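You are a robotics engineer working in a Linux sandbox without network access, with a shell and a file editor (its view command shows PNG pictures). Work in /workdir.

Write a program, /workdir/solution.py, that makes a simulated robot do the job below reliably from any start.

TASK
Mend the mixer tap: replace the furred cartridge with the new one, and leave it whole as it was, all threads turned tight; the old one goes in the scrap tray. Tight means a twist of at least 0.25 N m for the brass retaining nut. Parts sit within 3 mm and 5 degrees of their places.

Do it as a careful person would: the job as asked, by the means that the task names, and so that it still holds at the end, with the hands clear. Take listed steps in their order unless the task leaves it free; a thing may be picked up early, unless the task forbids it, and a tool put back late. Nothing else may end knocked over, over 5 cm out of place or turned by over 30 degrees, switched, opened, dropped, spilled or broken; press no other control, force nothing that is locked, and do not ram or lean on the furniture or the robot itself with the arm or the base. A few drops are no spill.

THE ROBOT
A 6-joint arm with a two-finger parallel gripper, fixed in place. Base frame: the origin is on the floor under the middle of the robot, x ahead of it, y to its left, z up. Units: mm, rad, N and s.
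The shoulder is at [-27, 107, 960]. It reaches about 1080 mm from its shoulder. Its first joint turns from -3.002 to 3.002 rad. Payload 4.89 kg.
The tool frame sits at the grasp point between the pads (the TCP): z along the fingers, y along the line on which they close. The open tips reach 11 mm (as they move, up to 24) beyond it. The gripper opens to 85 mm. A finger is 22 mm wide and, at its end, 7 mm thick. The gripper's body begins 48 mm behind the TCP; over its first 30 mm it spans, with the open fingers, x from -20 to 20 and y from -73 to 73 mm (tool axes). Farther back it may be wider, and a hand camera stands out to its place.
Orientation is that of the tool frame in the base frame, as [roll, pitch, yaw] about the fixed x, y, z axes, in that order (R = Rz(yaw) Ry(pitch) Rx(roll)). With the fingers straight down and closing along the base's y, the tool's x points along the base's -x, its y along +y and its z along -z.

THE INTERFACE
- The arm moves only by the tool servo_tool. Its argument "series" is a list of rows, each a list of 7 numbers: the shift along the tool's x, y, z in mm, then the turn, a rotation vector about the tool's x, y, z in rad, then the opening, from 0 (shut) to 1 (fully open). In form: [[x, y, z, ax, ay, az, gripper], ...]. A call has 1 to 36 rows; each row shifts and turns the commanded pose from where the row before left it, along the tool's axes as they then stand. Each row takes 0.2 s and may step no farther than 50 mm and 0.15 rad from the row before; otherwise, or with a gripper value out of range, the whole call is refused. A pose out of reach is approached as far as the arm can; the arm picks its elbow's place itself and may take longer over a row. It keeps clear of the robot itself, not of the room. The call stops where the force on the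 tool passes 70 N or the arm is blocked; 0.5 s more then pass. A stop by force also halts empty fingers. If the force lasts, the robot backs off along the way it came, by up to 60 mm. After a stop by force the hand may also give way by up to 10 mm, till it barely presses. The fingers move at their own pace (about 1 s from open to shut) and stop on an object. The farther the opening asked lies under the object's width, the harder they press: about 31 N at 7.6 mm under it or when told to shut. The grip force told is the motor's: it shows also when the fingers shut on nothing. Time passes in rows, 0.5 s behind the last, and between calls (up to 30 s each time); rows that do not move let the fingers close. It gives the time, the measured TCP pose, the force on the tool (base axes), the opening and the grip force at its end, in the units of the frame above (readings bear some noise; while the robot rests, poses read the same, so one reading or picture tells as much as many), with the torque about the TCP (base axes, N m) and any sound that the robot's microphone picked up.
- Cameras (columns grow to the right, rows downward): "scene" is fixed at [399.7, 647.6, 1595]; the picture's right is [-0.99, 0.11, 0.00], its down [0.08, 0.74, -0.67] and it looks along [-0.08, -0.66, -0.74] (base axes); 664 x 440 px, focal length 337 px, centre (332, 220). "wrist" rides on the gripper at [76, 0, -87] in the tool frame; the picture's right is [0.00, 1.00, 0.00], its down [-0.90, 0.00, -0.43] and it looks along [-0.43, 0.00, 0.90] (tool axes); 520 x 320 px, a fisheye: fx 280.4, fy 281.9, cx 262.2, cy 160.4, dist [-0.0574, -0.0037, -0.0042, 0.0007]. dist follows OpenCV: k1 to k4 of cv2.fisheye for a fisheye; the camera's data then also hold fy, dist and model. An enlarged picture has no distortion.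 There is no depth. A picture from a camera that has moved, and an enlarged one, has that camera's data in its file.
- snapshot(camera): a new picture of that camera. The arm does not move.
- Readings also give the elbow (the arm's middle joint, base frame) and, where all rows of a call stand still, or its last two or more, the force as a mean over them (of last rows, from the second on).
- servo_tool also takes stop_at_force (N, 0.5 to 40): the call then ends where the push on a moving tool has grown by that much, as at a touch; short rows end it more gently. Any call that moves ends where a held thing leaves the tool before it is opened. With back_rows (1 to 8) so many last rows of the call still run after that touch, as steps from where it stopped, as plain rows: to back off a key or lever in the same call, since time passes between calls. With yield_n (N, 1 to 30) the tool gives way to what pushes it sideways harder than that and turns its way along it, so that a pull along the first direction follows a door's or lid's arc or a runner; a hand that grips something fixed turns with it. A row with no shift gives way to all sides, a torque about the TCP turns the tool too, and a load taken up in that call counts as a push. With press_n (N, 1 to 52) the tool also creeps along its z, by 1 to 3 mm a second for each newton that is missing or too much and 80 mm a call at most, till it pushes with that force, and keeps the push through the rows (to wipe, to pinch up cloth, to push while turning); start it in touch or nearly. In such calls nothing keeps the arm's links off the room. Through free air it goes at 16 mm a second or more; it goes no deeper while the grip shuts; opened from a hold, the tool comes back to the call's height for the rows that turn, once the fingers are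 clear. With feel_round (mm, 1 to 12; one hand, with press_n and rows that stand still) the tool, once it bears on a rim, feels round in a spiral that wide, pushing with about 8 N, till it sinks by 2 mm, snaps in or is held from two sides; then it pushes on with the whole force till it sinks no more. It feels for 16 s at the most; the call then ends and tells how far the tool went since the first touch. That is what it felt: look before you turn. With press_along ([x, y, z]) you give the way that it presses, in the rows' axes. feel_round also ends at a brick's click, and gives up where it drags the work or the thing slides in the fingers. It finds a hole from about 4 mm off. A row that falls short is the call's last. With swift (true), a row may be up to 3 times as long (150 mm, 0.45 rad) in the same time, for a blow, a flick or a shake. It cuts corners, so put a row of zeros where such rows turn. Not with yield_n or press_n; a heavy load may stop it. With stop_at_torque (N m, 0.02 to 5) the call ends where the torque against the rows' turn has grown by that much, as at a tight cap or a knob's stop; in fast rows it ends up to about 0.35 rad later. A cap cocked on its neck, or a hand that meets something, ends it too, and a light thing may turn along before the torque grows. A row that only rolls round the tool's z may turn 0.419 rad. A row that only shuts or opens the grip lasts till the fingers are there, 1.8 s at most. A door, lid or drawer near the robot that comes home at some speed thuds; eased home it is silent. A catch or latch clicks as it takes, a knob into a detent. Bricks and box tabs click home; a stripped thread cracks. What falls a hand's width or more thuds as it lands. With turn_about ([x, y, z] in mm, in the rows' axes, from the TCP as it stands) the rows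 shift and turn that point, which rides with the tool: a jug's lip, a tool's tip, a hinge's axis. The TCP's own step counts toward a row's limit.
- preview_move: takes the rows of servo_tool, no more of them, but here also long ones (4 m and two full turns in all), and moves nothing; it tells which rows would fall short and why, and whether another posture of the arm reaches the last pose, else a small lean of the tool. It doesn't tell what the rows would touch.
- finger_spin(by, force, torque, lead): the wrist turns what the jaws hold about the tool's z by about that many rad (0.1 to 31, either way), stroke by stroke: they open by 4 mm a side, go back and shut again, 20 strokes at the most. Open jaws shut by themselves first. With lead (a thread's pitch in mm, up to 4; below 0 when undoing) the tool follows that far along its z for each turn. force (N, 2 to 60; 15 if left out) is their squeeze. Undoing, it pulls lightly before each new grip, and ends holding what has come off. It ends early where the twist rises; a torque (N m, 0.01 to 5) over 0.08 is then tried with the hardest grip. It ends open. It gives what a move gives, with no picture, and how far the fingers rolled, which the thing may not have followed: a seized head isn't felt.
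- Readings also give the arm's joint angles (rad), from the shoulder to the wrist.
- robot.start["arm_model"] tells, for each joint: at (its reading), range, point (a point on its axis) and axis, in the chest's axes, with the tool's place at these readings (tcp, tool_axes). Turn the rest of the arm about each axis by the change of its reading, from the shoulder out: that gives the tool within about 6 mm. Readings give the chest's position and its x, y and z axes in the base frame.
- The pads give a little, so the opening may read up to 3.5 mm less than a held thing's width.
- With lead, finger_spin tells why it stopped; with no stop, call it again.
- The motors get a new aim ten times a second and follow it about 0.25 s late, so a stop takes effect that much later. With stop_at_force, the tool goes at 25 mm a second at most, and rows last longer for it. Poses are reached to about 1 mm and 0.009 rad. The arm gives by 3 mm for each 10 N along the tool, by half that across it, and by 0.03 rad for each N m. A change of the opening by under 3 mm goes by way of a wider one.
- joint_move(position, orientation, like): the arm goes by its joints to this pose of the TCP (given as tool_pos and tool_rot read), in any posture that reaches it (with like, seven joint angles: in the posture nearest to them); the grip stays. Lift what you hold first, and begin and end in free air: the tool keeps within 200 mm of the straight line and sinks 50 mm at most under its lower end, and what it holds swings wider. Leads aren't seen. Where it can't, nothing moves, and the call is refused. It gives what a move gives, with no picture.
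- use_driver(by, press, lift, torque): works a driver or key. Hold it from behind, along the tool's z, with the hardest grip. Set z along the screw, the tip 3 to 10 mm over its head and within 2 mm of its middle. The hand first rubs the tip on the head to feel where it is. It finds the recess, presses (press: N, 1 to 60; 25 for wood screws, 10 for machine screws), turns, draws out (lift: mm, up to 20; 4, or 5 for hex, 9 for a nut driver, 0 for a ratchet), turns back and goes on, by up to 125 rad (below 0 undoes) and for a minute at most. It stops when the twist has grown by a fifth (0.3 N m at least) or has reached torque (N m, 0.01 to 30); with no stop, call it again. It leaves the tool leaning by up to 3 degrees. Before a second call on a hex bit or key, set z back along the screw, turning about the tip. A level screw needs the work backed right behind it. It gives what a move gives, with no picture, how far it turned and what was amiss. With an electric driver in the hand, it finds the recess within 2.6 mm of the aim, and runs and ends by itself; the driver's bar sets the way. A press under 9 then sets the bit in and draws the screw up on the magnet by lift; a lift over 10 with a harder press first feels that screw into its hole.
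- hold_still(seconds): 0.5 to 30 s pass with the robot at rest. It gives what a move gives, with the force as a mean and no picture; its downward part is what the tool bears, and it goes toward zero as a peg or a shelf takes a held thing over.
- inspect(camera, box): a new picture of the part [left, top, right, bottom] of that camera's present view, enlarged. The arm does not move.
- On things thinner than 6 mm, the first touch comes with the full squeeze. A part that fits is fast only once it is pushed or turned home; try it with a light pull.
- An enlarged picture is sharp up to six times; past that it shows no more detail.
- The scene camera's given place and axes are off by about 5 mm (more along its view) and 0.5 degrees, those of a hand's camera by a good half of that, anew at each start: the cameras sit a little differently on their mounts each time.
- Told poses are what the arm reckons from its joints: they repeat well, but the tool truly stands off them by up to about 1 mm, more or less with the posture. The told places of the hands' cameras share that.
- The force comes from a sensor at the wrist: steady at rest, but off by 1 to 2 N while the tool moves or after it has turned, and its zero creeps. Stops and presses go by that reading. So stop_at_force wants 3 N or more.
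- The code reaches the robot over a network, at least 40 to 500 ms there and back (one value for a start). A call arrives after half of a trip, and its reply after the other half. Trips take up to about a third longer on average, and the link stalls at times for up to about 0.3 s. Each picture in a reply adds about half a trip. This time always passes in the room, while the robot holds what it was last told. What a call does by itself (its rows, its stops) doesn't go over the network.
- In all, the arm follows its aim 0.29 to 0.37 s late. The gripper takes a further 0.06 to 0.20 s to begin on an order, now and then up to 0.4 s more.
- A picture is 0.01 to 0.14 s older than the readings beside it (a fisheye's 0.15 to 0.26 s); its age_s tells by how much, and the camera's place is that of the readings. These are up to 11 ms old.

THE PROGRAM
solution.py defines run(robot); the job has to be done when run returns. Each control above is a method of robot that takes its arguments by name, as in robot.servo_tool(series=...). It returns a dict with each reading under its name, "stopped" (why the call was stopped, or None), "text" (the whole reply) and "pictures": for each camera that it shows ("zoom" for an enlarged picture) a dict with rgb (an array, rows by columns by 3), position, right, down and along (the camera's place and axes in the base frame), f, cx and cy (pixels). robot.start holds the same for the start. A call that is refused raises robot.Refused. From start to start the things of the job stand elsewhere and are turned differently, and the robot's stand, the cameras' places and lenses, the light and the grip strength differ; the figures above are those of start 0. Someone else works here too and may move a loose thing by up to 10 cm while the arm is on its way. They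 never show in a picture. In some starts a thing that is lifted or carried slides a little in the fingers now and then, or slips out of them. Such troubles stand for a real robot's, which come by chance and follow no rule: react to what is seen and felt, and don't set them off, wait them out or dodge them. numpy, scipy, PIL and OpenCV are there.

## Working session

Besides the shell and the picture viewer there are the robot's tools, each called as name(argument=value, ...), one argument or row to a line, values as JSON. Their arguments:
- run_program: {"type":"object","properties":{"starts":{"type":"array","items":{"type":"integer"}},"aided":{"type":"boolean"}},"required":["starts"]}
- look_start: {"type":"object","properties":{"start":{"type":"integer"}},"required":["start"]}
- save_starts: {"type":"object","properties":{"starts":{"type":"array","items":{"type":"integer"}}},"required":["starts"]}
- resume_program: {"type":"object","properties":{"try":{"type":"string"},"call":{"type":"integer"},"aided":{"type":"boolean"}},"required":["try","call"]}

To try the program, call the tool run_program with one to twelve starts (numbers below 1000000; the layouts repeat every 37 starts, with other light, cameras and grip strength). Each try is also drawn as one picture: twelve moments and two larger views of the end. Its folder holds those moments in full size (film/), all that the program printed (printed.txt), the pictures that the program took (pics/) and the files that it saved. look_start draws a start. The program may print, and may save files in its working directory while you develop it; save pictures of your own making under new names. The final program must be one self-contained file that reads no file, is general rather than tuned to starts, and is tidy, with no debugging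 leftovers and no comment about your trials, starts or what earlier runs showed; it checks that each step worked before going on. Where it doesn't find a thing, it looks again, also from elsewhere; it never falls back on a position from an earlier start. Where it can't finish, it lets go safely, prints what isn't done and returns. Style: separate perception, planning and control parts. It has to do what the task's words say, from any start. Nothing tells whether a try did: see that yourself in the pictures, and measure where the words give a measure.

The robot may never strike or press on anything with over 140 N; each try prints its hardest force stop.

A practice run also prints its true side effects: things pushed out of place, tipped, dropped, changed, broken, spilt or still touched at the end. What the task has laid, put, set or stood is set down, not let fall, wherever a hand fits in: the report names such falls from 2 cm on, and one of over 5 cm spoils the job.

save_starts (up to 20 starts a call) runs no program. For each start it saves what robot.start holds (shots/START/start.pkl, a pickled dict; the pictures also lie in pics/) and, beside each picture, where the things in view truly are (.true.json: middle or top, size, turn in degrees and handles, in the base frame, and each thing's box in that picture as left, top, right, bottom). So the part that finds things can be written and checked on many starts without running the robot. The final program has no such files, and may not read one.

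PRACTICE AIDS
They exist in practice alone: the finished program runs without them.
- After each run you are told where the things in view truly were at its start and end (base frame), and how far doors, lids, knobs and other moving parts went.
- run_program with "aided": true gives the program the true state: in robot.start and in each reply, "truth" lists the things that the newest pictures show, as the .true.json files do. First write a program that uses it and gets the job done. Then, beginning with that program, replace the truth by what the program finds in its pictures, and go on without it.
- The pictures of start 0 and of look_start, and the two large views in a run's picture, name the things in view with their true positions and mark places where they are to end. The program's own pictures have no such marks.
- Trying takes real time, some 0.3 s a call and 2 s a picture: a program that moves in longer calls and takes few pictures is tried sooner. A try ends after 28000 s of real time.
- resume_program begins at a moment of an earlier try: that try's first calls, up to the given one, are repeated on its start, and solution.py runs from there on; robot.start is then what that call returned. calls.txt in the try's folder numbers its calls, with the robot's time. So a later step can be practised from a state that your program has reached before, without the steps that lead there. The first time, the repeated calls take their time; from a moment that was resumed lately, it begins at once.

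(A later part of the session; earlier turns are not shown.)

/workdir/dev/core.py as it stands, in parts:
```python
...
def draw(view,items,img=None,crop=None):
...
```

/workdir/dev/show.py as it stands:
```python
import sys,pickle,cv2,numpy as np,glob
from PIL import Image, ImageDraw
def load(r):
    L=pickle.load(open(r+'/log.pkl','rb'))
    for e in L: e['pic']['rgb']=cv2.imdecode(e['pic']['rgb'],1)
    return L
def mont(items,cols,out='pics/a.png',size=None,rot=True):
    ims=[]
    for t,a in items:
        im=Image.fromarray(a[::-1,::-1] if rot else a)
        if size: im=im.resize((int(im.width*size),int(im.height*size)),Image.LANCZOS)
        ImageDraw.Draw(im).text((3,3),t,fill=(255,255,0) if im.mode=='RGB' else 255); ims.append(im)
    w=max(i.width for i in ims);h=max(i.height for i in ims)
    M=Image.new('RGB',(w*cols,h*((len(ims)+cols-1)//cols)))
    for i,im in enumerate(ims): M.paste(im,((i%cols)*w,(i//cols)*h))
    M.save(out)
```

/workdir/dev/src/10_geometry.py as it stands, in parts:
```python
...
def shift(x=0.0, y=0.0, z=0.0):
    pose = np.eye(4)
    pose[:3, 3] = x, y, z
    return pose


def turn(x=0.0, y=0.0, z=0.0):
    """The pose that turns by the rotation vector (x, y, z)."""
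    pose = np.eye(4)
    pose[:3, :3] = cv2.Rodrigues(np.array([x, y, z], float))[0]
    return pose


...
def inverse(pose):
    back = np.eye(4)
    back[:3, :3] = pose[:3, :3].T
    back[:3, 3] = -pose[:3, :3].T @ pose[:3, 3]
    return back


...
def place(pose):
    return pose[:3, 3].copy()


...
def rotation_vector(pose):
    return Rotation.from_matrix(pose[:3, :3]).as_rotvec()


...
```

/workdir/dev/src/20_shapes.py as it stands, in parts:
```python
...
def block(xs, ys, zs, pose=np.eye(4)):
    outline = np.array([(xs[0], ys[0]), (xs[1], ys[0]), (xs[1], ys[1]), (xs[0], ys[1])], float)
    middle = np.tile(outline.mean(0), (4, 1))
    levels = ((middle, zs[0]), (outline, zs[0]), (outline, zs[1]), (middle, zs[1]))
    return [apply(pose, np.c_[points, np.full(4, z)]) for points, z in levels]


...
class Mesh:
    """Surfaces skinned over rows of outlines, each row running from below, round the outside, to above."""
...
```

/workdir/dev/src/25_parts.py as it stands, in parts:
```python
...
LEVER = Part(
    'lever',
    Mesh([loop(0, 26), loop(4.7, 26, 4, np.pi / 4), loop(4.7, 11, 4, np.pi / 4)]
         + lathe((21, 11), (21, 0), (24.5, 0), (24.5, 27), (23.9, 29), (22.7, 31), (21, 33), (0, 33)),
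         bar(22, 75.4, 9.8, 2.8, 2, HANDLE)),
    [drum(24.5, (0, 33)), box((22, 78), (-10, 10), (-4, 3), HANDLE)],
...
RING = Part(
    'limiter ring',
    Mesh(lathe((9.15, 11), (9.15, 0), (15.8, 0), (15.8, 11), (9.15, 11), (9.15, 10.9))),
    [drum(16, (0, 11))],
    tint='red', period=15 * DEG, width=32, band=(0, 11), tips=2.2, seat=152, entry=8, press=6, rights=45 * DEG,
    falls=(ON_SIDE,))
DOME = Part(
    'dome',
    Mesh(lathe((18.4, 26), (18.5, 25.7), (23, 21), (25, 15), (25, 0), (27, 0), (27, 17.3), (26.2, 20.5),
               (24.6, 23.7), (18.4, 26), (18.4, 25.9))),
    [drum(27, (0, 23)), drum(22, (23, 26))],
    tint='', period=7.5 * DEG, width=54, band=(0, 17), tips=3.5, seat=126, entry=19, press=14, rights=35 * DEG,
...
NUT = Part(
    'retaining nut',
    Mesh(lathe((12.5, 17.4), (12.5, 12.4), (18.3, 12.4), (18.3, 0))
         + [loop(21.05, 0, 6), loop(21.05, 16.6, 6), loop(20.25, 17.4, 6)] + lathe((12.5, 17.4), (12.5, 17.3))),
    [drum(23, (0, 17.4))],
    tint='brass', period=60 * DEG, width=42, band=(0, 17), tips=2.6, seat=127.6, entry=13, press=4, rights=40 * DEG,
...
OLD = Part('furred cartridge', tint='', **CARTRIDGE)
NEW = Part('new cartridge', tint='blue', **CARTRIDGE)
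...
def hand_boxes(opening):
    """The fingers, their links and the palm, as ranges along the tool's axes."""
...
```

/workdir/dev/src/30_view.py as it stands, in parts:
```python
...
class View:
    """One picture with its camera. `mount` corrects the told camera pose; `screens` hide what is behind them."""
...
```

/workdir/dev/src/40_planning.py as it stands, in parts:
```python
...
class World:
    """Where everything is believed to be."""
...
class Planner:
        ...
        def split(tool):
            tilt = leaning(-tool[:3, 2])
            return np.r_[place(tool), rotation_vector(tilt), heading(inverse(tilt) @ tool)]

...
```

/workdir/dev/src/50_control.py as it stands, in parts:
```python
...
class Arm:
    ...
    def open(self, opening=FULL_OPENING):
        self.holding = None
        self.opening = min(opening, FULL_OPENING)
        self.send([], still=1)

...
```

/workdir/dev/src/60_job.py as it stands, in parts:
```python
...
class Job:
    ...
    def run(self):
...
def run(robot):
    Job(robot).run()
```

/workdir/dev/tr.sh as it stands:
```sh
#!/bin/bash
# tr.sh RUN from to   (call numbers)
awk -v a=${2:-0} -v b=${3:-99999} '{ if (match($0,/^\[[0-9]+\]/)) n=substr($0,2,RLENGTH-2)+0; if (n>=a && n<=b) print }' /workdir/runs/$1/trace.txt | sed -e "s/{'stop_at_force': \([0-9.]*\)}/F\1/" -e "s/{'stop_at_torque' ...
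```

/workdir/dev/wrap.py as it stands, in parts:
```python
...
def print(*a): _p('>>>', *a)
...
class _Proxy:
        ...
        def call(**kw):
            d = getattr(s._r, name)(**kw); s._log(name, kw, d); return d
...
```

```bash
cd /workdir/dev; W=175 ./tr.sh 015_start4 160 300
```

```text
[160] check_tap/close_up inspect
 TRUE furred cartridge [818.0 -285.0 887.0] -135.0 0 [847.0 927.0]
 * fit_tap -> Fit([ 817. -284.8 749.2] b[ 0.7 -0.8 0.4] h0.1 l0.1 q=0.80 seen=1098) 0.2s
 * fit_on_tap furred cartridge -> Fit([ 817.3 -285. 847.7] b[ 0.3 -0.9 98.9] h0.0 l0.3 q=0.80 seen=374) 0.7s
 * check_tap furred cartridge -> [-0.4 -0.1 98.9] r[-0. 0.3 -0.1] 0.9s
[161] close_on/travel n2 t=299.4 p=[816.9 -285.0 955.4] F=[0.6 -1.7 0.8] Tz=0.06 w=51.2 j6=0.264 
[162] close_on/feel n11 F5 t=302.3 p=[816.9 -284.9 901.6] F=[-0.2 0.1 0.3] Tz=0.0 w=51.2 j6=0.264 
[163] close_on/settle n2 t=303.4 p=[817.2 -284.9 899.9] F=[0.0 -0.3 0.1] Tz=-0.04 w=51.2 j6=0.253 
[164] close_on/settle n2 t=304.5 p=[816.9 -284.7 900.7] F=[0.1 0.1 -0.5] Tz=0.0 w=51.2 j6=0.264 
[165] close_on/grip n1 t=305.9 p=[816.9 -284.7 900.9] F=[0.0 -0.4 -0.1] Tz=-0.01 w=34.8 j6=0.264 
[166] lift_off/take_off n5 t=307.6 p=[816.9 -284.7 908.8] F=[0.3 0.3 -1.0] Tz=-0.04 w=34.8 j6=0.264 
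[167] lift_off/take_off n7 t=309.7 p=[816.9 -284.8 944.9] F=[-0.1 0.1 -1.3] Tz=-0.03 w=34.8 j6=0.264 
 * tray_pose furred cartridge -> [ 689.4 -436.4 752.8] b[-16.7 196.6 4. ] h0.1 l0.0 0.0s
[168] scrap/travel n11 t=312.6 p=[689.6 -435.8 936.3] F=[0.1 0.4 -0.4] Tz=-0.02 w=34.8 j6=0.009 
[169] scrap/travel n4 t=314.1 p=[689.8 -436.7 896.6] F=[0.1 0.3 -0.3] Tz=-0.03 w=34.8 j6=-0.003 
[170] check_tray/snapshot snapshot
 TRUE furred cartridge [690.0 -437.0 883.0] -134.0 0 [842.0 923.0]
 TRUE mixer tap body [801.0 -269.0 812.0] -135.0 0 [749.0 875.0]
 * find_tray -> [ 689.4 -434.2 748.8] b[-15.1 195.1 0. ] h-90.0 l0.0 0.5s
 * tray_pose furred cartridge -> [ 689.4 -434.2 752.8] b[-15.1 195.1 4. ] h0.1 l0.0 0.0s
[171] set_down/travel n2 t=315.8 p=[689.3 -434.4 896.3] F=[-0.3 -0.1 -0.5] Tz=-0.02 w=34.8 j6=0.009 
[172] set_down/travel n4 t=317.3 p=[690.0 -433.6 856.1] F=[-0.2 0.0 -0.4] Tz=-0.06 w=34.8 j6=0.002 
[173] set_down/feel n9 F5 t=319.8 p=[689.5 -434.5 811.1] F=[-0.1 0.0 -0.5] Tz=0.03 w=34.8 j6=0.007 
[174] set_down/feel n12 F4 t=321.4 p=[689.5 -434.6 807.1] F=[0.1 0.1 0.1] Tz=0.0 w=34.8 j6=0.007 STOP5
[175] let_go/open n1 t=322.7 p=[689.6 -434.6 807.1] F=[0.2 0.3 -0.1] Tz=0.0 w=50.8 j6=0.007 
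[176] set_down/let_go n4 t=324.2 p=[688.8 -434.6 862.1] F=[0.2 0.1 -0.6] Tz=-0.03 w=50.8 j6=0.007 
[177] look_from/travel n4 t=325.7 p=[688.2 -432.7 932.7] F=[0.3 0.0 -0.7] Tz=-0.03 w=85.2 j6=0.009 
[178] look_at/close_up inspect
 TRUE furred cartridge [690.0 -435.0 793.0] -135.0 0 [753.0 833.0]
 * fit_standing furred cartridge -> Fit([ 689.9 -434.5 752.9] b[-15.8 194.9 4.1] h-0.5 l0.0 q=0.81 seen=433) 0.2s
 * examine furred cartridge -> [ 689.9 -434.5 752.9] b[-15.8 194.9 4.1] h-0.5 l0.0 0.3s
>>> Done: put the furred cartridge in the scrap tray.
[179] look_from/travel n4 t=327.8 p=[599.9 -379.9 928.6] F=[0.4 0.3 -0.5] Tz=0.0 w=85.2 j6=-0.035 
[180] look_at/close_up inspect
 * fit_standing new cartridge -> Fit([ 602.1 -380.9 749.1] b[ 84.2 219.3 0.3] h99.4 l0.1 q=0.76 seen=432) 0.2s
 * examine new cartridge -> [ 602.1 -380.9 749.1] b[ 84.2 219.3 0.3] h99.4 l0.1 0.3s
 * fitting_grasp new cartridge -> Grasp([ 0. -0. 53.5] z[-0.0 0.0 -1.0] y[-0.5 0.87 0.0] 51) 0.3s
[181] close_on/travel n8 t=330.7 p=[602.1 -381.0 858.3] F=[-0.2 1.7 -0.6] Tz=-0.04 w=51.2 j6=0.852 
[182] close_on/feel n11 F5 t=333.6 p=[602.5 -381.1 803.7] F=[0.2 -0.5 0.0] Tz=-0.03 w=51.2 j6=0.85 
[183] close_on/settle n2 t=334.7 p=[602.4 -381.1 802.7] F=[-0.2 -0.4 0.1] Tz=0.0 w=51.2 j6=0.859 
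[184] close_on/settle n2 t=335.8 p=[601.6 -380.3 801.7] F=[0.3 -0.4 0.3] Tz=0.02 w=51.2 j6=0.85 
[185] close_on/grip n1 t=337.0 p=[600.9 -381.1 801.7] F=[0.2 -0.1 0.2] Tz=-0.01 w=34.8 j6=0.85 
[186] install/pick n8 t=339.3 p=[601.1 -381.3 839.6] F=[-0.1 -0.1 -0.9] Tz=-0.05 w=34.8 j6=0.85 
[187] install/travel n5 t=341.1 p=[601.1 -380.8 930.1] F=[-0.5 -0.1 -1.0] Tz=-0.03 w=34.8 j6=0.85 
[188] install/travel n13 t=344.4 p=[817.3 -285.6 943.2] F=[0.2 -2.8 0.5] Tz=0.06 w=34.8 j6=-0.267 
[189] install/close_up inspect
 TRUE new cartridge [818.0 -286.0 930.0] 45.0 0 [890.0 970.0]
 * fit_held new cartridge -> Fit([ 817.6 -285.7 890.3] b[ -0.3 -0.6 141.5] h-177.7 l0.2 q=0.74 seen=426) 0.8s
[190] push_on/feel n4 F5 t=346.8 p=[816.4 -284.8 930.5] F=[0.2 0.0 0.1] Tz=-0.01 w=34.8 j6=-0.225 
[191] push_on/settle n2 t=347.9 p=[816.3 -284.9 931.1] F=[0.3 -0.1 -0.1] Tz=0.0 w=34.8 j6=-0.225 
[192] push_on/settle n2 t=348.9 p=[817.0 -284.4 931.0] F=[-0.3 0.0 -0.3] Tz=0.0 w=34.8 j6=-0.236 
[193] push_on/feel n18 F5 t=353.4 p=[817.3 -285.0 899.9] F=[0.1 0.1 0.4] Tz=-0.01 w=34.8 j6=-0.225 STOP18
[194] push_on/press n16 {'press_n': 10} t=357.2 p=[817.3 -285.1 899.8] F=[-1.0 0.4 9.2] Tz=0.0 w=34.8 j6=-0.227 
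[195] let_go/open n1 t=358.9 p=[817.3 -285.0 899.9] F=[0.3 -0.1 0.2] Tz=-0.01 w=51.6 j6=-0.225 
[196] install/let_go n4 t=360.4 p=[816.7 -284.5 948.8] F=[0.4 0.3 -0.5] Tz=-0.01 w=51.6 j6=-0.225 
[197] look_from/travel n5 t=362.1 p=[817.8 -285.1 984.5] F=[-0.1 1.3 -1.3] Tz=-0.06 w=85.2 j6=0.258 
[198] check_tap/close_up inspect
 TRUE new cartridge [818.0 -285.0 887.0] 43.0 0 [847.0 927.0]
 * fit_tap -> Fit([ 817.5 -284.7 749.3] b[ 0.4 -1.2 0.5] h0.2 l0.2 q=0.80 seen=1111) 0.2s
 * fit_on_tap new cartridge -> Fit([ 817.5 -284.7 848.1] b[ 0.5 -1.2 99.3] h-2.2 l0.2 q=0.81 seen=372) 0.7s
 * check_tap new cartridge -> [ 0.1 0. 99.3] r[-0.2 0. -2.4] 1.0s
>>> Done: fit the new cartridge.
[199] look_from/travel n5 t=364.9 p=[899.3 -211.8 922.2] F=[-0.5 0.9 -1.1] Tz=-0.03 w=85.2 j6=0.398 
[200] look_from/travel n2 t=365.9 p=[899.4 -213.8 892.3] F=[-0.1 1.6 -0.6] Tz=-0.06 w=85.2 j6=0.396 
[201] look_at/close_up inspect
 * fit_standing retaining nut -> Fit([ 926.8 -239.9 748.7] b[ -44.9 -110.2 -0.1] h-60.0 l0.0 q=0.92 seen=474) 0.2s
 * examine retaining nut -> [ 926.8 -239.9 748.7] b[ -44.9 -110.2 -0.1] h-60.0 l0.0 0.3s
 * fitting_grasp retaining nut -> Grasp([ 0. 0. 24.4] z[0.0 -0.0 -1.0] y[0.0 -1.0 0.0] 58) 0.1s
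[202] close_on/travel n11 t=369.2 p=[926.3 -239.5 857.8] F=[-0.5 2.8 -1.8] Tz=-0.08 w=58.4 j6=1.419 
[203] close_on/travel n2 t=370.3 p=[927.3 -240.1 828.1] F=[-0.6 3.0 -1.5] Tz=-0.09 w=58.4 j6=1.415 
[204] close_on/feel n11 F5 t=373.2 p=[927.1 -240.3 774.7] F=[-0.5 -0.3 0.1] Tz=0.0 w=58.4 j6=1.417 
[205] close_on/settle n2 t=374.3 p=[927.0 -239.1 772.6] F=[0.0 -0.1 -0.1] Tz=0.01 w=58.4 j6=1.407 
[206] close_on/settle n2 t=375.3 p=[926.8 -240.6 773.5] F=[-0.1 0.4 0.2] Tz=0.01 w=58.4 j6=1.415 
[207] close_on/grip n1 t=376.6 p=[926.7 -240.5 773.4] F=[-0.2 -0.1 0.0] Tz=-0.02 w=42.0 j6=1.415 
[208] install/pick n5 t=378.3 p=[926.7 -240.5 795.7] F=[0.0 0.1 -1.2] Tz=0.01 w=42.0 j6=1.415 
[209] install/travel n5 t=380.4 p=[927.3 -240.6 887.3] F=[0.2 0.3 -0.8] Tz=-0.04 w=42.0 j6=1.417 
[210] install/travel n13 t=383.6 p=[817.6 -285.1 967.8] F=[0.3 -2.3 0.0] Tz=0.08 w=42.0 j6=0.016 
[211] install/close_up inspect
 TRUE brass retaining nut [818.0 -285.0 952.0] -121.0 0 [943.0 961.0]
 * fit_held retaining nut -> Fit([ 817.7 -285. 943.5] b[ 0. -1.1 194.7] h13.7 l0.4 q=0.87 seen=470) 0.5s
[212] push_on/feel n13 F5 t=387.5 p=[817.6 -284.8 917.0] F=[0.1 0.2 -0.5] Tz=0.01 w=42.0 j6=0.007 
[213] push_on/settle n2 t=388.6 p=[817.8 -284.8 916.7] F=[0.2 0.6 -0.5] Tz=0.01 w=42.0 j6=0.009 
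[214] push_on/settle n2 t=389.7 p=[817.8 -284.8 916.8] F=[0.1 0.3 -0.4] Tz=-0.01 w=42.0 j6=0.009 
[215] push_on/feel n10 F5 t=391.7 p=[817.6 -285.2 905.6] F=[-0.6 -0.5 -3.4] Tz=0.0 w=42.0 j6=0.009 STOP7
[216] push_on/press n16 {'press_n': 4} t=395.6 p=[817.3 -284.9 905.7] F=[-0.3 0.0 2.9] Tz=0.01 w=42.0 j6=0.007 
[217] let_go/open n1 t=396.9 p=[817.3 -285.0 903.5] F=[-0.1 -0.1 0.0] Tz=-0.01 w=58.4 j6=0.007 
[218] install/let_go n4 t=398.4 p=[817.3 -284.8 958.8] F=[-0.4 0.0 -0.8] Tz=0.02 w=58.4 j6=0.007 
[219] look_from/travel n3 t=399.6 p=[817.8 -284.9 984.2] F=[-0.4 0.2 -0.7] Tz=-0.02 w=85.2 j6=0.262 
[220] check_tap/close_up inspect
 TRUE brass retaining nut [817.0 -285.0 890.0] -121.0 0 [881.0 898.0]
 * fit_tap -> Fit([ 817.3 -284.1 749.1] b[ 0.9 -1.5 0.3] h0.1 l0.2 q=0.76 seen=1019) 0.2s
 * fit_on_tap retaining nut -> Fit([ 816.8 -284.3 881.7] b[ 1.2 -1. 132.9] h14.2 l0.5 q=0.89 seen=394) 0.5s
 * check_tap retaining nut -> [ 0.3 0.5 132.9] r[-0.1 -0.5 14.1] 0.7s
[221] close_on/travel n18 t=404.7 p=[817.7 -284.7 960.3] F=[0.9 -4.5 2.5] Tz=0.12 w=58.4 j6=-2.08 
[222] close_on/feel n11 F5 t=407.6 p=[817.7 -284.7 907.4] F=[0.2 0.1 0.1] Tz=0.02 w=58.4 j6=-2.079 
[223] close_on/settle n2 t=408.7 p=[817.7 -284.7 906.2] F=[0.3 0.1 0.4] Tz=0.0 w=58.4 j6=-2.077 
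[224] close_on/settle n2 t=409.8 p=[817.0 -283.8 906.1] F=[-0.1 0.0 -0.1] Tz=-0.01 w=58.4 j6=-2.087 
[225] close_on/grip n1 t=411.2 p=[817.1 -283.8 906.2] F=[0.8 -0.2 0.0] Tz=0.01 w=42.0 j6=-2.087 
[226] screw_on/advance n3 t=412.5 p=[817.1 -283.8 906.1] F=[0.1 0.2 2.4] Tz=0.0 w=42.0 j6=-2.087 
[227] turn_nut/roll n15 T0.3 t=416.2 p=[818.3 -285.8 905.8] F=[3.8 -0.1 -0.2] Tz=-0.05 w=42.0 j6=0.01 
[228] turn_nut/roll n15 T0.3 t=419.9 p=[816.3 -285.6 905.4] F=[-2.4 -1.5 1.1] Tz=-0.08 w=42.0 j6=2.103 
[229] wind_back/open n1 t=421.6 p=[816.3 -285.7 905.4] F=[-0.7 3.0 -1.5] Tz=-0.11 w=58.4 j6=2.103 
[230] wind_back/roll n13 t=424.8 p=[817.2 -283.4 904.7] F=[1.0 -4.3 1.8] Tz=0.1 w=58.4 j6=-2.075 
[231] wind_back/settle n2 t=425.9 p=[817.8 -284.1 904.7] F=[1.1 -3.7 1.7] Tz=0.09 w=58.4 j6=-2.077 
[232] wind_back/settle n2 t=427.0 p=[816.7 -283.9 905.9] F=[0.7 -4.2 1.6] Tz=0.09 w=58.4 j6=-2.086 
[233] wind_back/grip n1 t=428.5 p=[817.3 -284.3 906.0] F=[3.3 -3.1 2.0] Tz=0.08 w=42.0 j6=-2.084 
[234] screw_on/advance n3 t=429.7 p=[817.3 -284.3 906.0] F=[3.3 -2.9 3.8] Tz=0.08 w=42.0 j6=-2.084 
[235] turn_nut/roll n15 T0.3 t=433.4 p=[817.8 -285.1 905.6] F=[1.9 1.9 0.2] Tz=-0.09 w=42.0 j6=0.009 
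[236] turn_nut/roll n15 T0.3 t=437.1 p=[816.6 -285.1 904.9] F=[-2.4 1.1 0.9] Tz=-0.05 w=42.0 j6=2.101 
[237] wind_back/open n1 t=438.4 p=[817.0 -284.4 904.7] F=[-0.8 3.0 -1.3] Tz=-0.07 w=58.4 j6=2.103 
[238] wind_back/roll n13 t=441.6 p=[816.7 -284.7 904.5] F=[1.0 -4.3 1.6] Tz=0.1 w=58.4 j6=-2.082 
[239] wind_back/settle n2 t=442.7 p=[817.4 -284.0 904.4] F=[1.0 -4.5 1.9] Tz=0.1 w=58.4 j6=-2.079 
[240] wind_back/grip n1 t=444.0 p=[817.1 -284.0 904.5] F=[-0.4 -4.1 1.9] Tz=0.1 w=42.0 j6=-2.079 
[241] screw_on/advance n3 t=445.3 p=[817.1 -284.0 904.5] F=[0.3 -4.2 5.3] Tz=0.09 w=42.0 j6=-2.079 
[242] turn_nut/roll n15 T0.3 t=448.9 p=[818.0 -285.2 904.0] F=[3.6 -0.9 0.0] Tz=-0.07 w=42.0 j6=0.017 
[243] turn_nut/roll n15 T0.3 t=452.6 p=[816.2 -285.0 903.5] F=[-5.8 0.3 0.2] Tz=-0.03 w=42.0 j6=2.11 
[244] wind_back/open n1 t=454.3 p=[816.1 -285.1 903.5] F=[-0.7 3.0 -1.4] Tz=-0.07 w=58.4 j6=2.11 
[245] wind_back/roll n13 t=457.6 p=[817.4 -284.0 902.6] F=[0.8 -4.5 1.5] Tz=0.13 w=58.4 j6=-2.077 
[246] wind_back/settle n2 t=458.7 p=[817.3 -283.9 903.2] F=[1.3 -4.4 1.5] Tz=0.1 w=58.4 j6=-2.077 
[247] wind_back/grip n1 t=460.3 p=[817.3 -283.8 903.2] F=[0.6 -4.2 1.6] Tz=0.09 w=42.0 j6=-2.073 
[248] screw_on/advance n3 t=461.6 p=[817.3 -283.8 903.2] F=[1.3 -4.2 4.1] Tz=0.14 w=42.0 j6=-2.075 
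[249] turn_nut/roll n15 T0.3 t=465.3 p=[817.6 -284.9 902.7] F=[1.3 1.2 0.5] Tz=-0.08 w=42.0 j6=0.012 
[250] turn_nut/roll n15 T0.3 t=469.0 p=[816.6 -284.8 902.3] F=[-3.8 2.3 -0.7] Tz=-0.04 w=42.0 j6=2.112 
[251] wind_back/open n1 t=470.2 p=[817.3 -284.0 902.0] F=[-0.5 2.6 -1.4] Tz=-0.11 w=58.4 j6=2.112 
[252] wind_back/roll n13 t=473.5 p=[817.3 -283.9 902.0] F=[1.1 -4.2 1.8] Tz=0.13 w=58.4 j6=-2.082 
[253] wind_back/settle n2 t=474.6 p=[817.3 -283.9 902.1] F=[1.0 -4.2 2.0] Tz=0.13 w=58.4 j6=-2.08 
[254] wind_back/settle n2 t=475.7 p=[817.3 -284.0 902.1] F=[0.8 -3.9 2.2] Tz=0.13 w=58.4 j6=-2.084 
[255] wind_back/grip n1 t=477.1 p=[817.0 -283.9 902.3] F=[0.3 -3.8 1.9] Tz=0.12 w=42.0 j6=-2.073 
[256] screw_on/advance n3 t=478.4 p=[817.1 -283.9 902.2] F=[-2.2 -2.1 3.9] Tz=0.09 w=42.0 j6=-2.075 
[257] turn_nut/roll n13 T0.3 t=481.7 p=[817.7 -284.6 901.7] F=[-1.4 4.0 1.7] Tz=-0.08 w=42.0 j6=-0.419 
[258] turn_nut/roll n35 T0.18 t=488.5 p=[817.3 -285.0 901.5] F=[-0.5 0.9 0.1] Tz=-0.21 w=42.0 j6=0.424 stopped in row 30: the torque grew by the amount asked; the commanded po
[259] tighten/open n1 t=489.7 p=[817.3 -285.0 901.5] F=[-0.6 1.4 -0.8] Tz=-0.04 w=58.4 j6=0.414 
[260] tighten/roll n2 t=490.8 p=[817.3 -285.0 901.4] F=[-0.5 1.4 -0.8] Tz=-0.04 w=58.4 j6=0.38 
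[261] tighten/settle n2 t=491.9 p=[817.4 -283.6 900.6] F=[-0.6 1.0 -0.9] Tz=-0.01 w=58.4 j6=0.382 
[262] tighten/settle n2 t=493.0 p=[817.5 -284.9 901.4] F=[-0.4 1.5 -0.8] Tz=-0.02 w=58.4 j6=0.38 
[263] tighten/grip n1 t=494.4 p=[817.3 -284.7 901.6] F=[-1.5 2.5 -0.6] Tz=-0.22 w=42.4 j6=0.387 
[264] tighten/roll n2 t=495.5 p=[817.3 -284.7 901.7] F=[-0.1 1.3 -1.2] Tz=0.22 w=42.0 j6=0.396 
[265] tighten/roll n2 t=496.6 p=[817.3 -284.7 901.7] F=[-0.8 0.3 -0.9] Tz=0.16 w=42.0 j6=0.417 
[266] tighten/roll n2 t=497.7 p=[817.3 -284.7 901.7] F=[-1.3 0.4 -0.3] Tz=0.07 w=42.0 j6=0.445 
[267] tighten/roll n2 t=498.7 p=[817.3 -284.7 901.7] F=[-1.6 0.6 -0.7] Tz=0.23 w=42.0 j6=0.464 
[268] tighten/roll n2 t=499.8 p=[817.3 -284.7 901.7] F=[0.2 1.0 -1.2] Tz=0.36 w=42.0 j6=0.487 
[269] tighten/roll n2 t=500.9 p=[817.2 -284.7 901.6] F=[0.5 1.1 -1.2] Tz=0.46 w=42.0 j6=0.51 
>>> The nut was tightened to 0.48 N m.
[270] look_from/travel n4 t=502.4 p=[817.5 -283.1 983.5] F=[-0.4 1.1 -1.3] Tz=-0.05 w=85.2 j6=0.281 
[271] check_tap/close_up inspect
 TRUE new cartridge [817.0 -284.0 887.0] 43.0 0 [847.0 927.0]
 TRUE brass retaining nut [817.0 -284.0 885.0] -149.0 0 [877.0 894.0]
 TRUE chrome dome cover [672.0 -311.0 762.0] -177.0 0 [749.0 775.0]
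 TRUE tap lever [873.0 -158.0 770.0] -135.0 0 [749.0 790.0]
 TRUE mixer tap body [800.0 -268.0 812.0] -135.0 0 [749.0 875.0]
 * fit_tap -> Fit([ 817. -283.5 748.9] b[ 1.6 -1.7 0.1] h-0.1 l0.2 q=0.76 seen=1006) 0.2s
 * fit_on_tap retaining nut -> Fit([ 816.9 -284. 876.6] b[ 1.4 -1.3 127.8] h-14.3 l0.5 q=0.88 seen=362) 0.5s
 * check_tap retaining nut -> [ -0.3 0.4 127.8] r[ -0.1 -0.5 -14.2] 0.8s
>>> Done: fit the retaining nut.
[272] look_from/travel n6 t=505.1 p=[670.2 -310.2 902.8] F=[0.0 1.1 -0.7] Tz=-0.03 w=85.2 j6=0.122 
[273] look_at/close_up inspect
 * fit_standing dome -> Fit([ 672. -310.9 748.9] b[ 84.5 120.4 0.1] h-48.9 l0.0 q=0.82 seen=512) 0.1s
 * examine dome -> [ 672. -310.9 748.9] b[ 84.5 120.4 0.1] h-48.9 l0.0 0.1s
 * fitting_grasp dome -> Grasp([-0. 0. 23.5] z[0.0 -0.0 -1.0] y[0.97 -0.26 0.0] 70) 0.2s
[274] close_on/travel n5 t=507.2 p=[671.9 -311.5 856.3] F=[0.0 0.1 -0.2] Tz=0.0 w=70.4 j6=-0.333 
[275] close_on/travel n2 t=508.3 p=[672.0 -310.3 828.0] F=[-0.4 -0.3 0.1] Tz=-0.02 w=70.4 j6=-0.332 
[276] close_on/feel n11 F5 t=511.2 p=[671.6 -311.1 772.9] F=[0.1 0.3 0.2] Tz=0.01 w=70.4 j6=-0.34 
[277] close_on/settle n2 t=512.3 p=[671.6 -311.1 772.8] F=[-0.2 -0.2 -0.1] Tz=0.01 w=70.4 j6=-0.34 
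[278] close_on/settle n2 t=513.3 p=[672.3 -310.7 771.6] F=[-0.2 -0.1 -0.3] Tz=0.02 w=70.4 j6=-0.333 
[279] close_on/grip n1 t=514.6 p=[672.3 -310.7 771.8] F=[0.2 0.3 0.1] Tz=0.03 w=54.4 j6=-0.333 
[280] install/pick n6 t=516.5 p=[672.6 -311.0 800.5] F=[-0.2 0.2 -1.2] Tz=0.0 w=54.4 j6=-0.333 
[281] install/travel n8 t=518.9 p=[672.6 -310.8 960.7] F=[0.0 0.4 -1.4] Tz=0.01 w=54.4 j6=-0.333 
[282] install/travel n9 t=521.4 p=[818.1 -283.0 965.9] F=[-0.4 1.1 -1.2] Tz=-0.02 w=54.4 j6=0.269 
[283] install/close_up inspect
 TRUE chrome dome cover [818.0 -283.0 956.0] 157.0 0 [943.0 969.0]
 * fit_held dome -> Fit([ 817.4 -282.9 944.2] b[ 1.8 -2.4 195.4] h-74.9 l0.1 q=0.83 seen=478) 0.3s
[284] push_on/feel n12 F5 t=524.8 p=[817.3 -284.1 917.9] F=[-0.1 0.1 -0.3] Tz=0.02 w=54.4 j6=0.276 
[285] push_on/settle n2 t=525.9 p=[818.1 -283.4 917.9] F=[0.5 0.0 0.0] Tz=0.0 w=54.4 j6=0.267 
[286] push_on/settle n2 t=527.0 p=[817.5 -284.0 919.0] F=[0.0 0.1 -0.2] Tz=-0.01 w=54.4 j6=0.267 
[287] push_on/feel n13 F5 t=530.1 p=[817.2 -284.3 897.7] F=[-1.6 -1.1 -0.4] Tz=0.02 w=54.4 j6=0.274 snap STOP13
[288] push_on/press n16 {'press_n': 14} t=534.0 p=[817.3 -284.2 897.6] F=[-2.2 1.2 12.5] Tz=-0.01 w=54.4 j6=0.276 
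[289] let_go/open n1 t=535.5 p=[817.3 -284.2 897.6] F=[-0.1 0.6 0.4] Tz=0.02 w=70.4 j6=0.276 
[290] install/let_go n4 t=537.0 p=[817.6 -283.5 945.8] F=[-0.3 0.2 -0.7] Tz=0.01 w=70.4 j6=0.278 
[291] look_from/travel n3 t=538.3 p=[817.3 -283.4 983.3] F=[-0.7 0.1 -0.5] Tz=0.01 w=85.2 j6=0.267 
[292] check_tap/close_up inspect
 TRUE chrome dome cover [817.0 -284.0 888.0] 157.0 0 [875.0 901.0]
 * fit_tap -> Fit([ 817.3 -283.4 748.9] b[ 1.5 -1.9 0.1] h-0.1 l0.2 q=0.77 seen=924) 0.2s
 * fit_on_tap dome -> Fit([ 816.6 -283.4 876.6] b[ 1.9 -1.5 127.8] h-4.1 l0.5 q=0.84 seen=418) 0.3s
 * check_tap dome -> [ 0.4 0.4 127.8] r[-0.2 -0.4 -4. ] 0.5s
>>> Setback (fit the dome): the dome does not sit right.
[293] attempt/recover n6 t=540.7 p=[817.3 -283.4 983.3] F=[-0.6 0.2 -0.4] Tz=0.02 w=85.2 j6=0.267 
[294] let_go/open n1 t=541.6 p=[817.3 -283.4 983.3] F=[-0.2 0.4 -0.1] Tz=0.03 w=85.2 j6=0.267 
[295] recover/let_go n4 t=543.1 p=[817.5 -283.2 1038.0] F=[-0.4 -0.1 -0.2] Tz=-0.01 w=85.2 j6=0.269 
[296] look_from/travel n3 t=544.3 p=[817.3 -283.3 984.1] F=[0.1 0.1 -0.2] Tz=0.03 w=85.2 j6=0.267 
[297] check_tap/close_up inspect
 * fit_tap -> Fit([ 817.4 -283. 748.7] b[ 1.6 -2.3 -0.1] h-0.1 l0.2 q=0.74 seen=1002) 0.2s
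 * fit_on_tap dome -> Fit([ 817.1 -283.2 875.6] b[ 1.7 -2. 126.8] h0.5 l0.5 q=0.84 seen=421) 0.3s
 * check_tap dome -> [ 0.1 0.3 126.8] r[-0.4 -0.3 0.5] 0.5s
[298] close_on/travel n2 t=546.0 p=[816.8 -282.4 953.3] F=[0.4 -0.4 0.3] Tz=0.02 w=70.4 j6=0.248 
[299] close_on/feel n11 F5 t=548.9 p=[817.8 -283.3 899.6] F=[0.0 0.1 0.0] Tz=0.02 w=70.4 j6=0.257 
[300] close_on/settle n2 t=549.9 p=[817.7 -283.1 898.2] F=[0.3 0.2 -0.3] Tz=-0.01 w=70.4 j6=0.257 
```

```bash
cd /workdir/dev; cat > a1.py <<'EOF'
from core import *
L=pickle.load(open('/workdir/runs/015_start19/log.pkl','rb'))
def pose(r):
    T=shift(*r['tool_pos']); T[:3,:3]=Rotation.from_euler('xyz',r['tool_rot']).as_matrix(); return T
C=pose(L[0]['reply']); seen=set()
for i,e in enumerate(L[:140]):
    if e['name']!='servo_tool': continue
    r=e['reply']; M=pose(r); C0=C
    for row in e['kw']['series']: C=C@shift(*row[:3])@turn(*row[3:6])
    if r['stopped']:
        print(i,r['stopped'] if len(seen)<2 else 'stop'); seen.add(i); C=M; continue
    print(i,len(e['kw']['series']),[k for k in e['kw'] if k!='series'],'move',(place(C)-place(C0)).round(1),'err',(place(M)-place(C)).round(1),(rotation_vector(M@inverse(C))*1000).round(0))
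EOF
OMP_NUM_THREADS=1 python a1.py | cut -c1-190 | head -100
```

```text
1 8 [] move [ 193.2 -106.     0. ] err [ 0.1  0.1 -0.5] [ 3.  0. -2.]
4 2 [] move [ -4.5   2.5 -10.2] err [-0.3 -0.4  0.1] [ 5. -2. -2.]
6 6 [] move [-119.9 -119.7    0.3] err [-0.3 -0.4  0.2] [-0.  0.  0.]
8 11 [] move [240.8 240.1  -0.8] err [-0.6 -0.  -1.2] [ 1. -1.  1.]
10 8 [] move [ -99.5 -212.2  -58.4] err [-0.5 -0.7 -0.1] [ 3. -3.  2.]
12 4 [] move [69.5 73.2  0.3] err [-0.3 -0.4 -0. ] [ 0. -0.  2.]
14 5 [] move [ 26.8 -99.  -44.1] err [-0.2 -1.1 -0.4] [-2.  5. -1.]
16 15 [] move [ 29.3 -27.1 -34.4] err [-1.  -1.3 -0.8] [-4.  2. -0.]
18 15 [] move [1.2 0.9 0.4] err [-0.3 -0.9 -1.2] [ 2. -0. -4.]
20 15 [] move [-0.9 -0.4  0. ] err [-0.4 -1.  -1. ] [ 2. -1.  0.]
22 15 [] move [ 45.8 138.  -56.6] err [-0.2 -1.  -0.6] [-3.  2. -2.]
23 5 [] move [   0.     0.5 -120. ] err [-0.2 -0.9 -0.9] [-5. -1. -2.]
24 6 ['stop_at_force'] move [ -0.3  -0.5 -25.6] err [-0.7 -1.  -0.5] [ 2. -1. -2.]
25 stopped in row 18: the force on the tool changed by as much as was asked; the commanded pose now lies on the row's line, as far along as the tool got
26 3 [] move [  0.4   0.1 104.4] err [ 0.6 -0.   0.3] [ 4.  2. -0.]
27 3 [] move [ -0.2   0.4 100. ] err [ 0.1 -0.5 -0.6] [ 0.  3. -0.]
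28 11 [] move [-271.3 -159.2    0.3] err [ 0.8 -0.9 -0.2] [ 4.  4. -0.]
29 3 [] move [ -0.5   0.1 -57.5] err [ 0.  -0.5 -0.5] [3. 0. 0.]
31 5 [] move [-51.3  50.1 -19.8] err [ 0.7 -0.4  0.3] [1. 1. 0.]
33 2 [] move [-0.   0.1 50. ] err [ 0.5 -0.7 -0.5] [3. 2. 1.]
34 10 [] move [277.  -29.1  34.9] err [ 0.4 -0.7 -0.7] [0. 5. 4.]
36 2 [] move [ 0.6 -0.4 -4.3] err [ 0.5 -0.2 -0.1] [ 6.  6. -1.]
37 11 ['stop_at_force'] move [  0.2  -0.8 -54.6] err [ 0.2 -0.5 -0.7] [7. 1. 2.]
38 2 [] move [-0.   0.6 -0.4] err [ 0.3 -0.  -1.3] [ 7. -3.  5.]
39 2 [] move [-0.1 -0.4  0.5] err [ 0.3 -0.2 -1.3] [6. 1. 0.]
40 1 [] move [0. 0. 0.] err [ 0.8  0.3 -1. ] [ 7. -1.  0.]
41 5 [] move [0.  0.1 8. ] err [ 0.6 -0.3 -1. ] [6. 1. 0.]
42 6 [] move [-0.   0.2 33.7] err [ 1.  -0.5 -1.2] [6. 1. 0.]
43 8 [] move [ 37.7 131.7 -15.5] err [ 0.3 -0.4 -1.6] [2. 5. 3.]
44 8 [] move [   1.2   -0.3 -128.9] err [ 0.4 -0.2 -1.5] [2. 2. 6.]
45 10 ['stop_at_force'] move [ -0.6   0.1 -45.2] err [ 0.3  0.5 -1.1] [1. 0. 1.]
46 stopped in row 8: the force on the tool changed by as much as was asked; the commanded pose now lies on the row's line, as far along as the tool got
47 1 [] move [0. 0. 0.] err [0. 0. 0.] [-1. -1. -0.]
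48 4 [] move [-0. -0. 55.] err [0.  0.1 0.2] [-1. -1. -0.]
49 1 [] move [ 0. -0. 30.] err [-0.2  0.2  0. ] [-1. -1. -0.]
50 3 [] move [-18.9  18.3  52.1] err [0.2 0.3 0.1] [-3. -2.  3.]
52 6 [] move [ -19.8 -151.    74.1] err [ 0.  -0.6  0.3] [-1. -3.  6.]
54 2 [] move [ 0.5  1.1 -0.8] err [ 0.3  0.1 -0.1] [-1. -3.  8.]
55 11 ['stop_at_force'] move [ -0.4  -0.6 -53.6] err [-0.2 -0.3 -0.6] [-0. -1.  1.]
56 2 [] move [ 0.6  0.3 -0.6] err [ 0.3 -0.4 -0.8] [ 2. -0.  3.]
57 2 [] move [-0.5  0.1  0.2] err [ 0.1 -0.6 -0.6] [4. 1. 5.]
58 1 [] move [0. 0. 0.] err [ 0.2 -0.5 -0.7] [4. 1. 5.]
59 5 [] move [0. 0. 8.] err [ 0.1 -0.5 -0.9] [ 2. -1.  5.]
60 6 [] move [ 0.   0.1 35. ] err [-0.2 -0.8 -0.8] [4. 1. 5.]
61 9 [] move [-137.9  -30.6  -27.1] err [-0.3 -0.9 -0.8] [5. 2. 1.]
62 8 [] move [   0.4   -1.2 -120. ] err [ 0.5 -0.3 -0.5] [ 0. -6.  5.]
63 10 ['stop_at_force'] move [ -1.2   0.1 -45.3] err [-0.2 -0.6 -0.2] [ 2. -2.  1.]
64 stop
65 1 [] move [0. 0. 0.] err [0. 0. 0.] [-1.  1.  0.]
66 4 [] move [ 0.2 -0.1 55. ] err [-0.6  0.2  0.2] [0. 0. 0.]
67 1 [] move [-0.  0. 20.] err [-0.5  0.6  0.1] [ 0.  0. -0.]
68 3 [] move [-0.7  1.4 43.1] err [-0.1  0.9  0.2] [0. 3. 6.]
70 6 [] move [139.3  28.8  89.8] err [ 0.   0.9 -0.1] [-0. -1.  4.]
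72 2 [] move [ -0.3   0.9 -30.6] err [0.1 0.7 0.2] [-2.  4.  2.]
73 11 ['stop_at_force'] move [  0.1   0.3 -54.3] err [0.  0.9 0.6] [-4.  0. -1.]
74 2 [] move [-0.1 -0.3 -1.4] err [-0.1  1.   1.2] [ 1. -3.  4.]
75 2 [] move [ 0.1 -0.1 -0.6] err [-0.2  1.1  0.7] [-1.  0.  1.]
76 1 [] move [0. 0. 0.] err [0.3 1.4 1.1] [ 1. -3.  1.]
77 5 [] move [0. 0. 8.] err [-0.3  0.6  1.3] [ 0. -1.  1.]
78 11 [] move [ 0.1  0.  60.9] err [-0.7  0.7  0.4] [ 0. -1.  1.]
79 13 [] move [-215.3  -94.8  -13.8] err [-0.2  0.2  0. ] [ 2. -0.  1.]
80 8 [] move [  -0.4   -0.  -129.9] err [ 0.6 -0.1 -0.4] [ 2. -1.  1.]
81 9 ['stop_at_force'] move [ -0.8   0.5 -44.6] err [ 0.8  0.8 -1.1] [ 3. -1.  1.]
82 stop
83 1 [] move [0. 0. 0.] err [0. 0. 0.] [0. 0. 0.]
84 4 [] move [-0. -0. 55.] err [-0.2 -0.7  0. ] [0. 0. 0.]
85 1 [] move [ 0.  0. 30.] err [-0.1  0.  -0.2] [ 0. -0. -0.]
86 3 [] move [-1.4  1.  44.7] err [-0.8 -0.1  0.2] [ 0. -0.  0.]
88 9 [] move [217.9  93.9  81.6] err [-0.3  0.4  0.2] [ 1. -1.  0.]
90 16 [] move [ -0.5  -0.7 -27.9] err [-0.5  0.4 -0.8] [-1. -1.  0.]
91 11 ['stop_at_force'] move [  0.2   0.1 -53. ] err [-0.5  0.  -0.2] [-1. -1.  3.]
92 2 [] move [ 0.1  0.3 -1.6] err [-0.8 -0.4 -0.4] [-2. -2.  5.]
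93 2 [] move [0.3 0.4 0.2] err [-0.5  0.1 -0.4] [-3. -2. -1.]
94 1 [] move [0. 0. 0.] err [-0.5  0.6 -0.2] [-1. -1. -1.]
95 3 [] move [ 0. -0.  1.] err [-0.5  0.5 -1.2] [-2. -2.  0.]
96 12 ['stop_at_torque'] move [ 0.  -0.   0.5] err [-1.1  0.8 -1.3] [-0.  2. -1.]
97 10 ['stop_at_torque'] move [ 0.  -0.   0.5] err [-0.9 -0.4 -1.1] [-3.  1. -1.]
98 1 [] move [0. 0. 0.] err [-0.9 -0.3 -0.1] [-3.  1. -1.]
99 13 [] move [-0.   0.  -1.3] err [-0.7 -0.5 -0.4] [ 4. -0.  3.]
100 2 [] move [-0.1  0.1  0.3] err [-0.6 -0.5 -0.6] [-0.  1. -0.]
101 1 [] move [0. 0. 0.] err [-0.8  0.1 -0.6] [ 1.  1. -0.]
102 3 [] move [0. 0. 1.] err [-0.8  0.1 -1.6] [ 1.  1. -0.]
103 12 ['stop_at_torque'] move [0.  0.  0.5] err [-0.7 -0.  -1.6] [ 3. -3. -3.]
104 10 ['stop_at_torque'] move [0.  0.  0.5] err [-0.5  0.4 -1.5] [6. 2. 0.]
105 1 [] move [0. 0. 0.] err [-0.5  0.2 -0.5] [-4.  0.  0.]
106 13 [] move [-0.  -0.  -0.9] err [-0.7 -0.5 -0.8] [ 0. -1. -1.]
107 1 [] move [0. 0. 0.] err [-0.7  0.2 -0.8] [ 1. -3.  0.]
108 3 [] move [0. 0. 1.] err [-0.7  0.2 -1.8] [ 1. -3.  0.]
109 12 ['stop_at_torque'] move [0.  0.  0.5] err [-0.5  0.1 -1.8] [ 8. -1. -1.]
110 10 ['stop_at_torque'] move [0.  0.  0.5] err [-0.7  0.2 -1.6] [ 3.  4. -4.]
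111 1 [] move [0. 0. 0.] err [-0.6 -0.1 -2.6] [ 3.  4. -4.]
112 13 [] move [0.  0.  1.1] err [-0.7 -0.1 -0.9] [-3.  1. -0.]
113 2 [] move [-0.  -0.4 -1.7] err [-0.7 -0.2 -0.6] [-1. -1. -1.]
114 1 [] move [0. 0. 0.] err [-0.9  0.3 -0.1] [-1. -0. -1.]
115 3 [] move [-0. -0.  1.] err [-0.9  0.3 -1.1] [-1. -0. -1.]
116 12 ['stop_at_torque'] move [-0.  -0.   0.5] err [-0.7  0.2 -1.1] [-1.  4. -4.]
117 10 ['stop_at_torque'] move [-0.  -0.   0.5] err [-0.6  0.4 -1.1] [-4.  2.  0.]
118 3 [] move [-0.  -0.   2.5] err [-0.6  0.4 -3.6] [-3.  1.  2.]
119 3 [] move [ 0.   0.  -2.5] err [-0.6  0.3 -1.1] [-3.  1.  2.]
120 1 [] move [0. 0. 0.] err [-0.5 -0.4 -1.1] [-3.  1.  2.]
```

```bash
cd /workdir/dev; cat >> core.py <<'EOF'

PARTS={p.name:p for p in (LEVER,RING,DOME,NUT,OLD,NEW)}
TRUE={'lever':'tap lever','limiter ring':'heat limiter ring','dome':'chrome dome cover','retaining nut':'brass retaining nut','furred cartridge':'furred cartridge','new cartridge':'new cartridge'}
@functools.lru_cache(2)
def runlog(run): return pickle.load(open(f'/workdir/runs/{run}/log.pkl','rb'))
def logview(run,i,cam=None):
    L=runlog(run); e=L[i]; st=e['state']; ps=e['reply']['pictures']
    p=dict(ps[cam or ('zoom' if 'zoom' in ps else 'wrist')]); p['rgb']=cv2.imdecode(p['rgb'],1)
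    if st is None: return View(p)
    hand=Mesh(*[block(*s) for s in hand_boxes(st['width']+1)])
    return View(p,st['mount'],[(hand,st['pose'])])
def logworld(run,i):
    st=runlog(run)[i]['state']; w=World()
    w.board,w.tap,w.tray,w.leaflet=st['board'],st['tap'],st['tray'],st['leaflet']
    w.fitted={PARTS[k]:v for k,v in st['fitted'].items()}; w.loose={PARTS[k]:v for k,v in st['loose'].items()}
    w.held=PARTS.get(st['held']); w.in_hand=st['in_hand']; return w
def logplanner(run,i):
    s=runlog(run)[0]['reply']; return Planner(logworld(run,i),np.add(s['chest position'],s['arm_model']['point'][0]))
EOF
cat > sh.py <<'EOF'
# sh.py run:call[:r] ...   montage of logged pictures with the fits drawn (r = raw too)
from core import *
out=[]; S=int(os.environ.get('S',420))
for a in sys.argv[1:]:
    run,i,*o=a.split(':'); run=run.replace('_','_start'); i=int(i); v=logview(run,i); e=runlog(run)[i]
    fits=[f for f in e.get('fits',[]) if f[1] in PARTS and f[3]>0]
    if 'r' in o or not fits: out.append((a,v.rgb))
    if fits and 'R' not in o:
        f=fits[-1]; out.append((f'{a} {f[0]} {f[3]:.2f}',draw(v,[(PARTS[f[1]].mesh,f[2])],crop=None if 'w' in o else S)))
mont(out,int(os.environ.get('C',3)),'/workdir/dev/o.png',(S,S))
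EOF
grep -n "def mont" -A16 show.py; OMP_NUM_THREADS=1 S=560 C=2 python sh.py 015_4:189:r 015_4:180 015_4:198
```

```text
7:def mont(items,cols,out='pics/a.png',size=None,rot=True):
8-    ims=[]
9-    for t,a in items:
10-        im=Image.fromarray(a[::-1,::-1] if rot else a)
11-        if size: im=im.resize((int(im.width*size),int(im.height*size)),Image.LANCZOS)
12-        ImageDraw.Draw(im).text((3,3),t,fill=(255,255,0) if im.mode=='RGB' else 255); ims.append(im)
13-    w=max(i.width for i in ims);h=max(i.height for i in ims)
14-    M=Image.new('RGB',(w*cols,h*((len(ims)+cols-1)//cols)))
15-    for i,im in enumerate(ims): M.paste(im,((i%cols)*w,(i//cols)*h))
16-    M.save(out)Traceback (most recent call last):
  File "/workdir/dev/sh.py", line 10, in <module>
    mont(out,int(os.environ.get('C',3)),'/workdir/dev/o.png',(S,S))
    ~~~~^^^^^^^^^^^^^^^^^^^^^^^^^^^^^^^^^^^^^^^^^^^^^^^^^^^^^^^^^^^
  File "/workdir/dev/show.py", line 11, in mont
    if size: im=im.resize((int(im.width*size),int(im.height*size)),Image.LANCZOS)
                           ~~~^^^^^^^^^^^^^^^
TypeError: int() argument must be a string, a bytes-like object or a real number, not 'tuple'
```

```bash
cd /workdir/dev; sed -i "s#^mont(out.*#mont([(t,cv2.resize(a,None,fx=S/max(a.shape[:2]),fy=S/max(a.shape[:2]),interpolation=cv2.INTER_AREA)) for t,a in out],int(os.environ.get('C',3)),'/workdir/dev/o.png')#" sh.py; OMP_NUM_THREADS=1 S=560 C=2 python sh.py 015_4:189:r 015_4:180 015_4:198
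```

```text
(no output)
```

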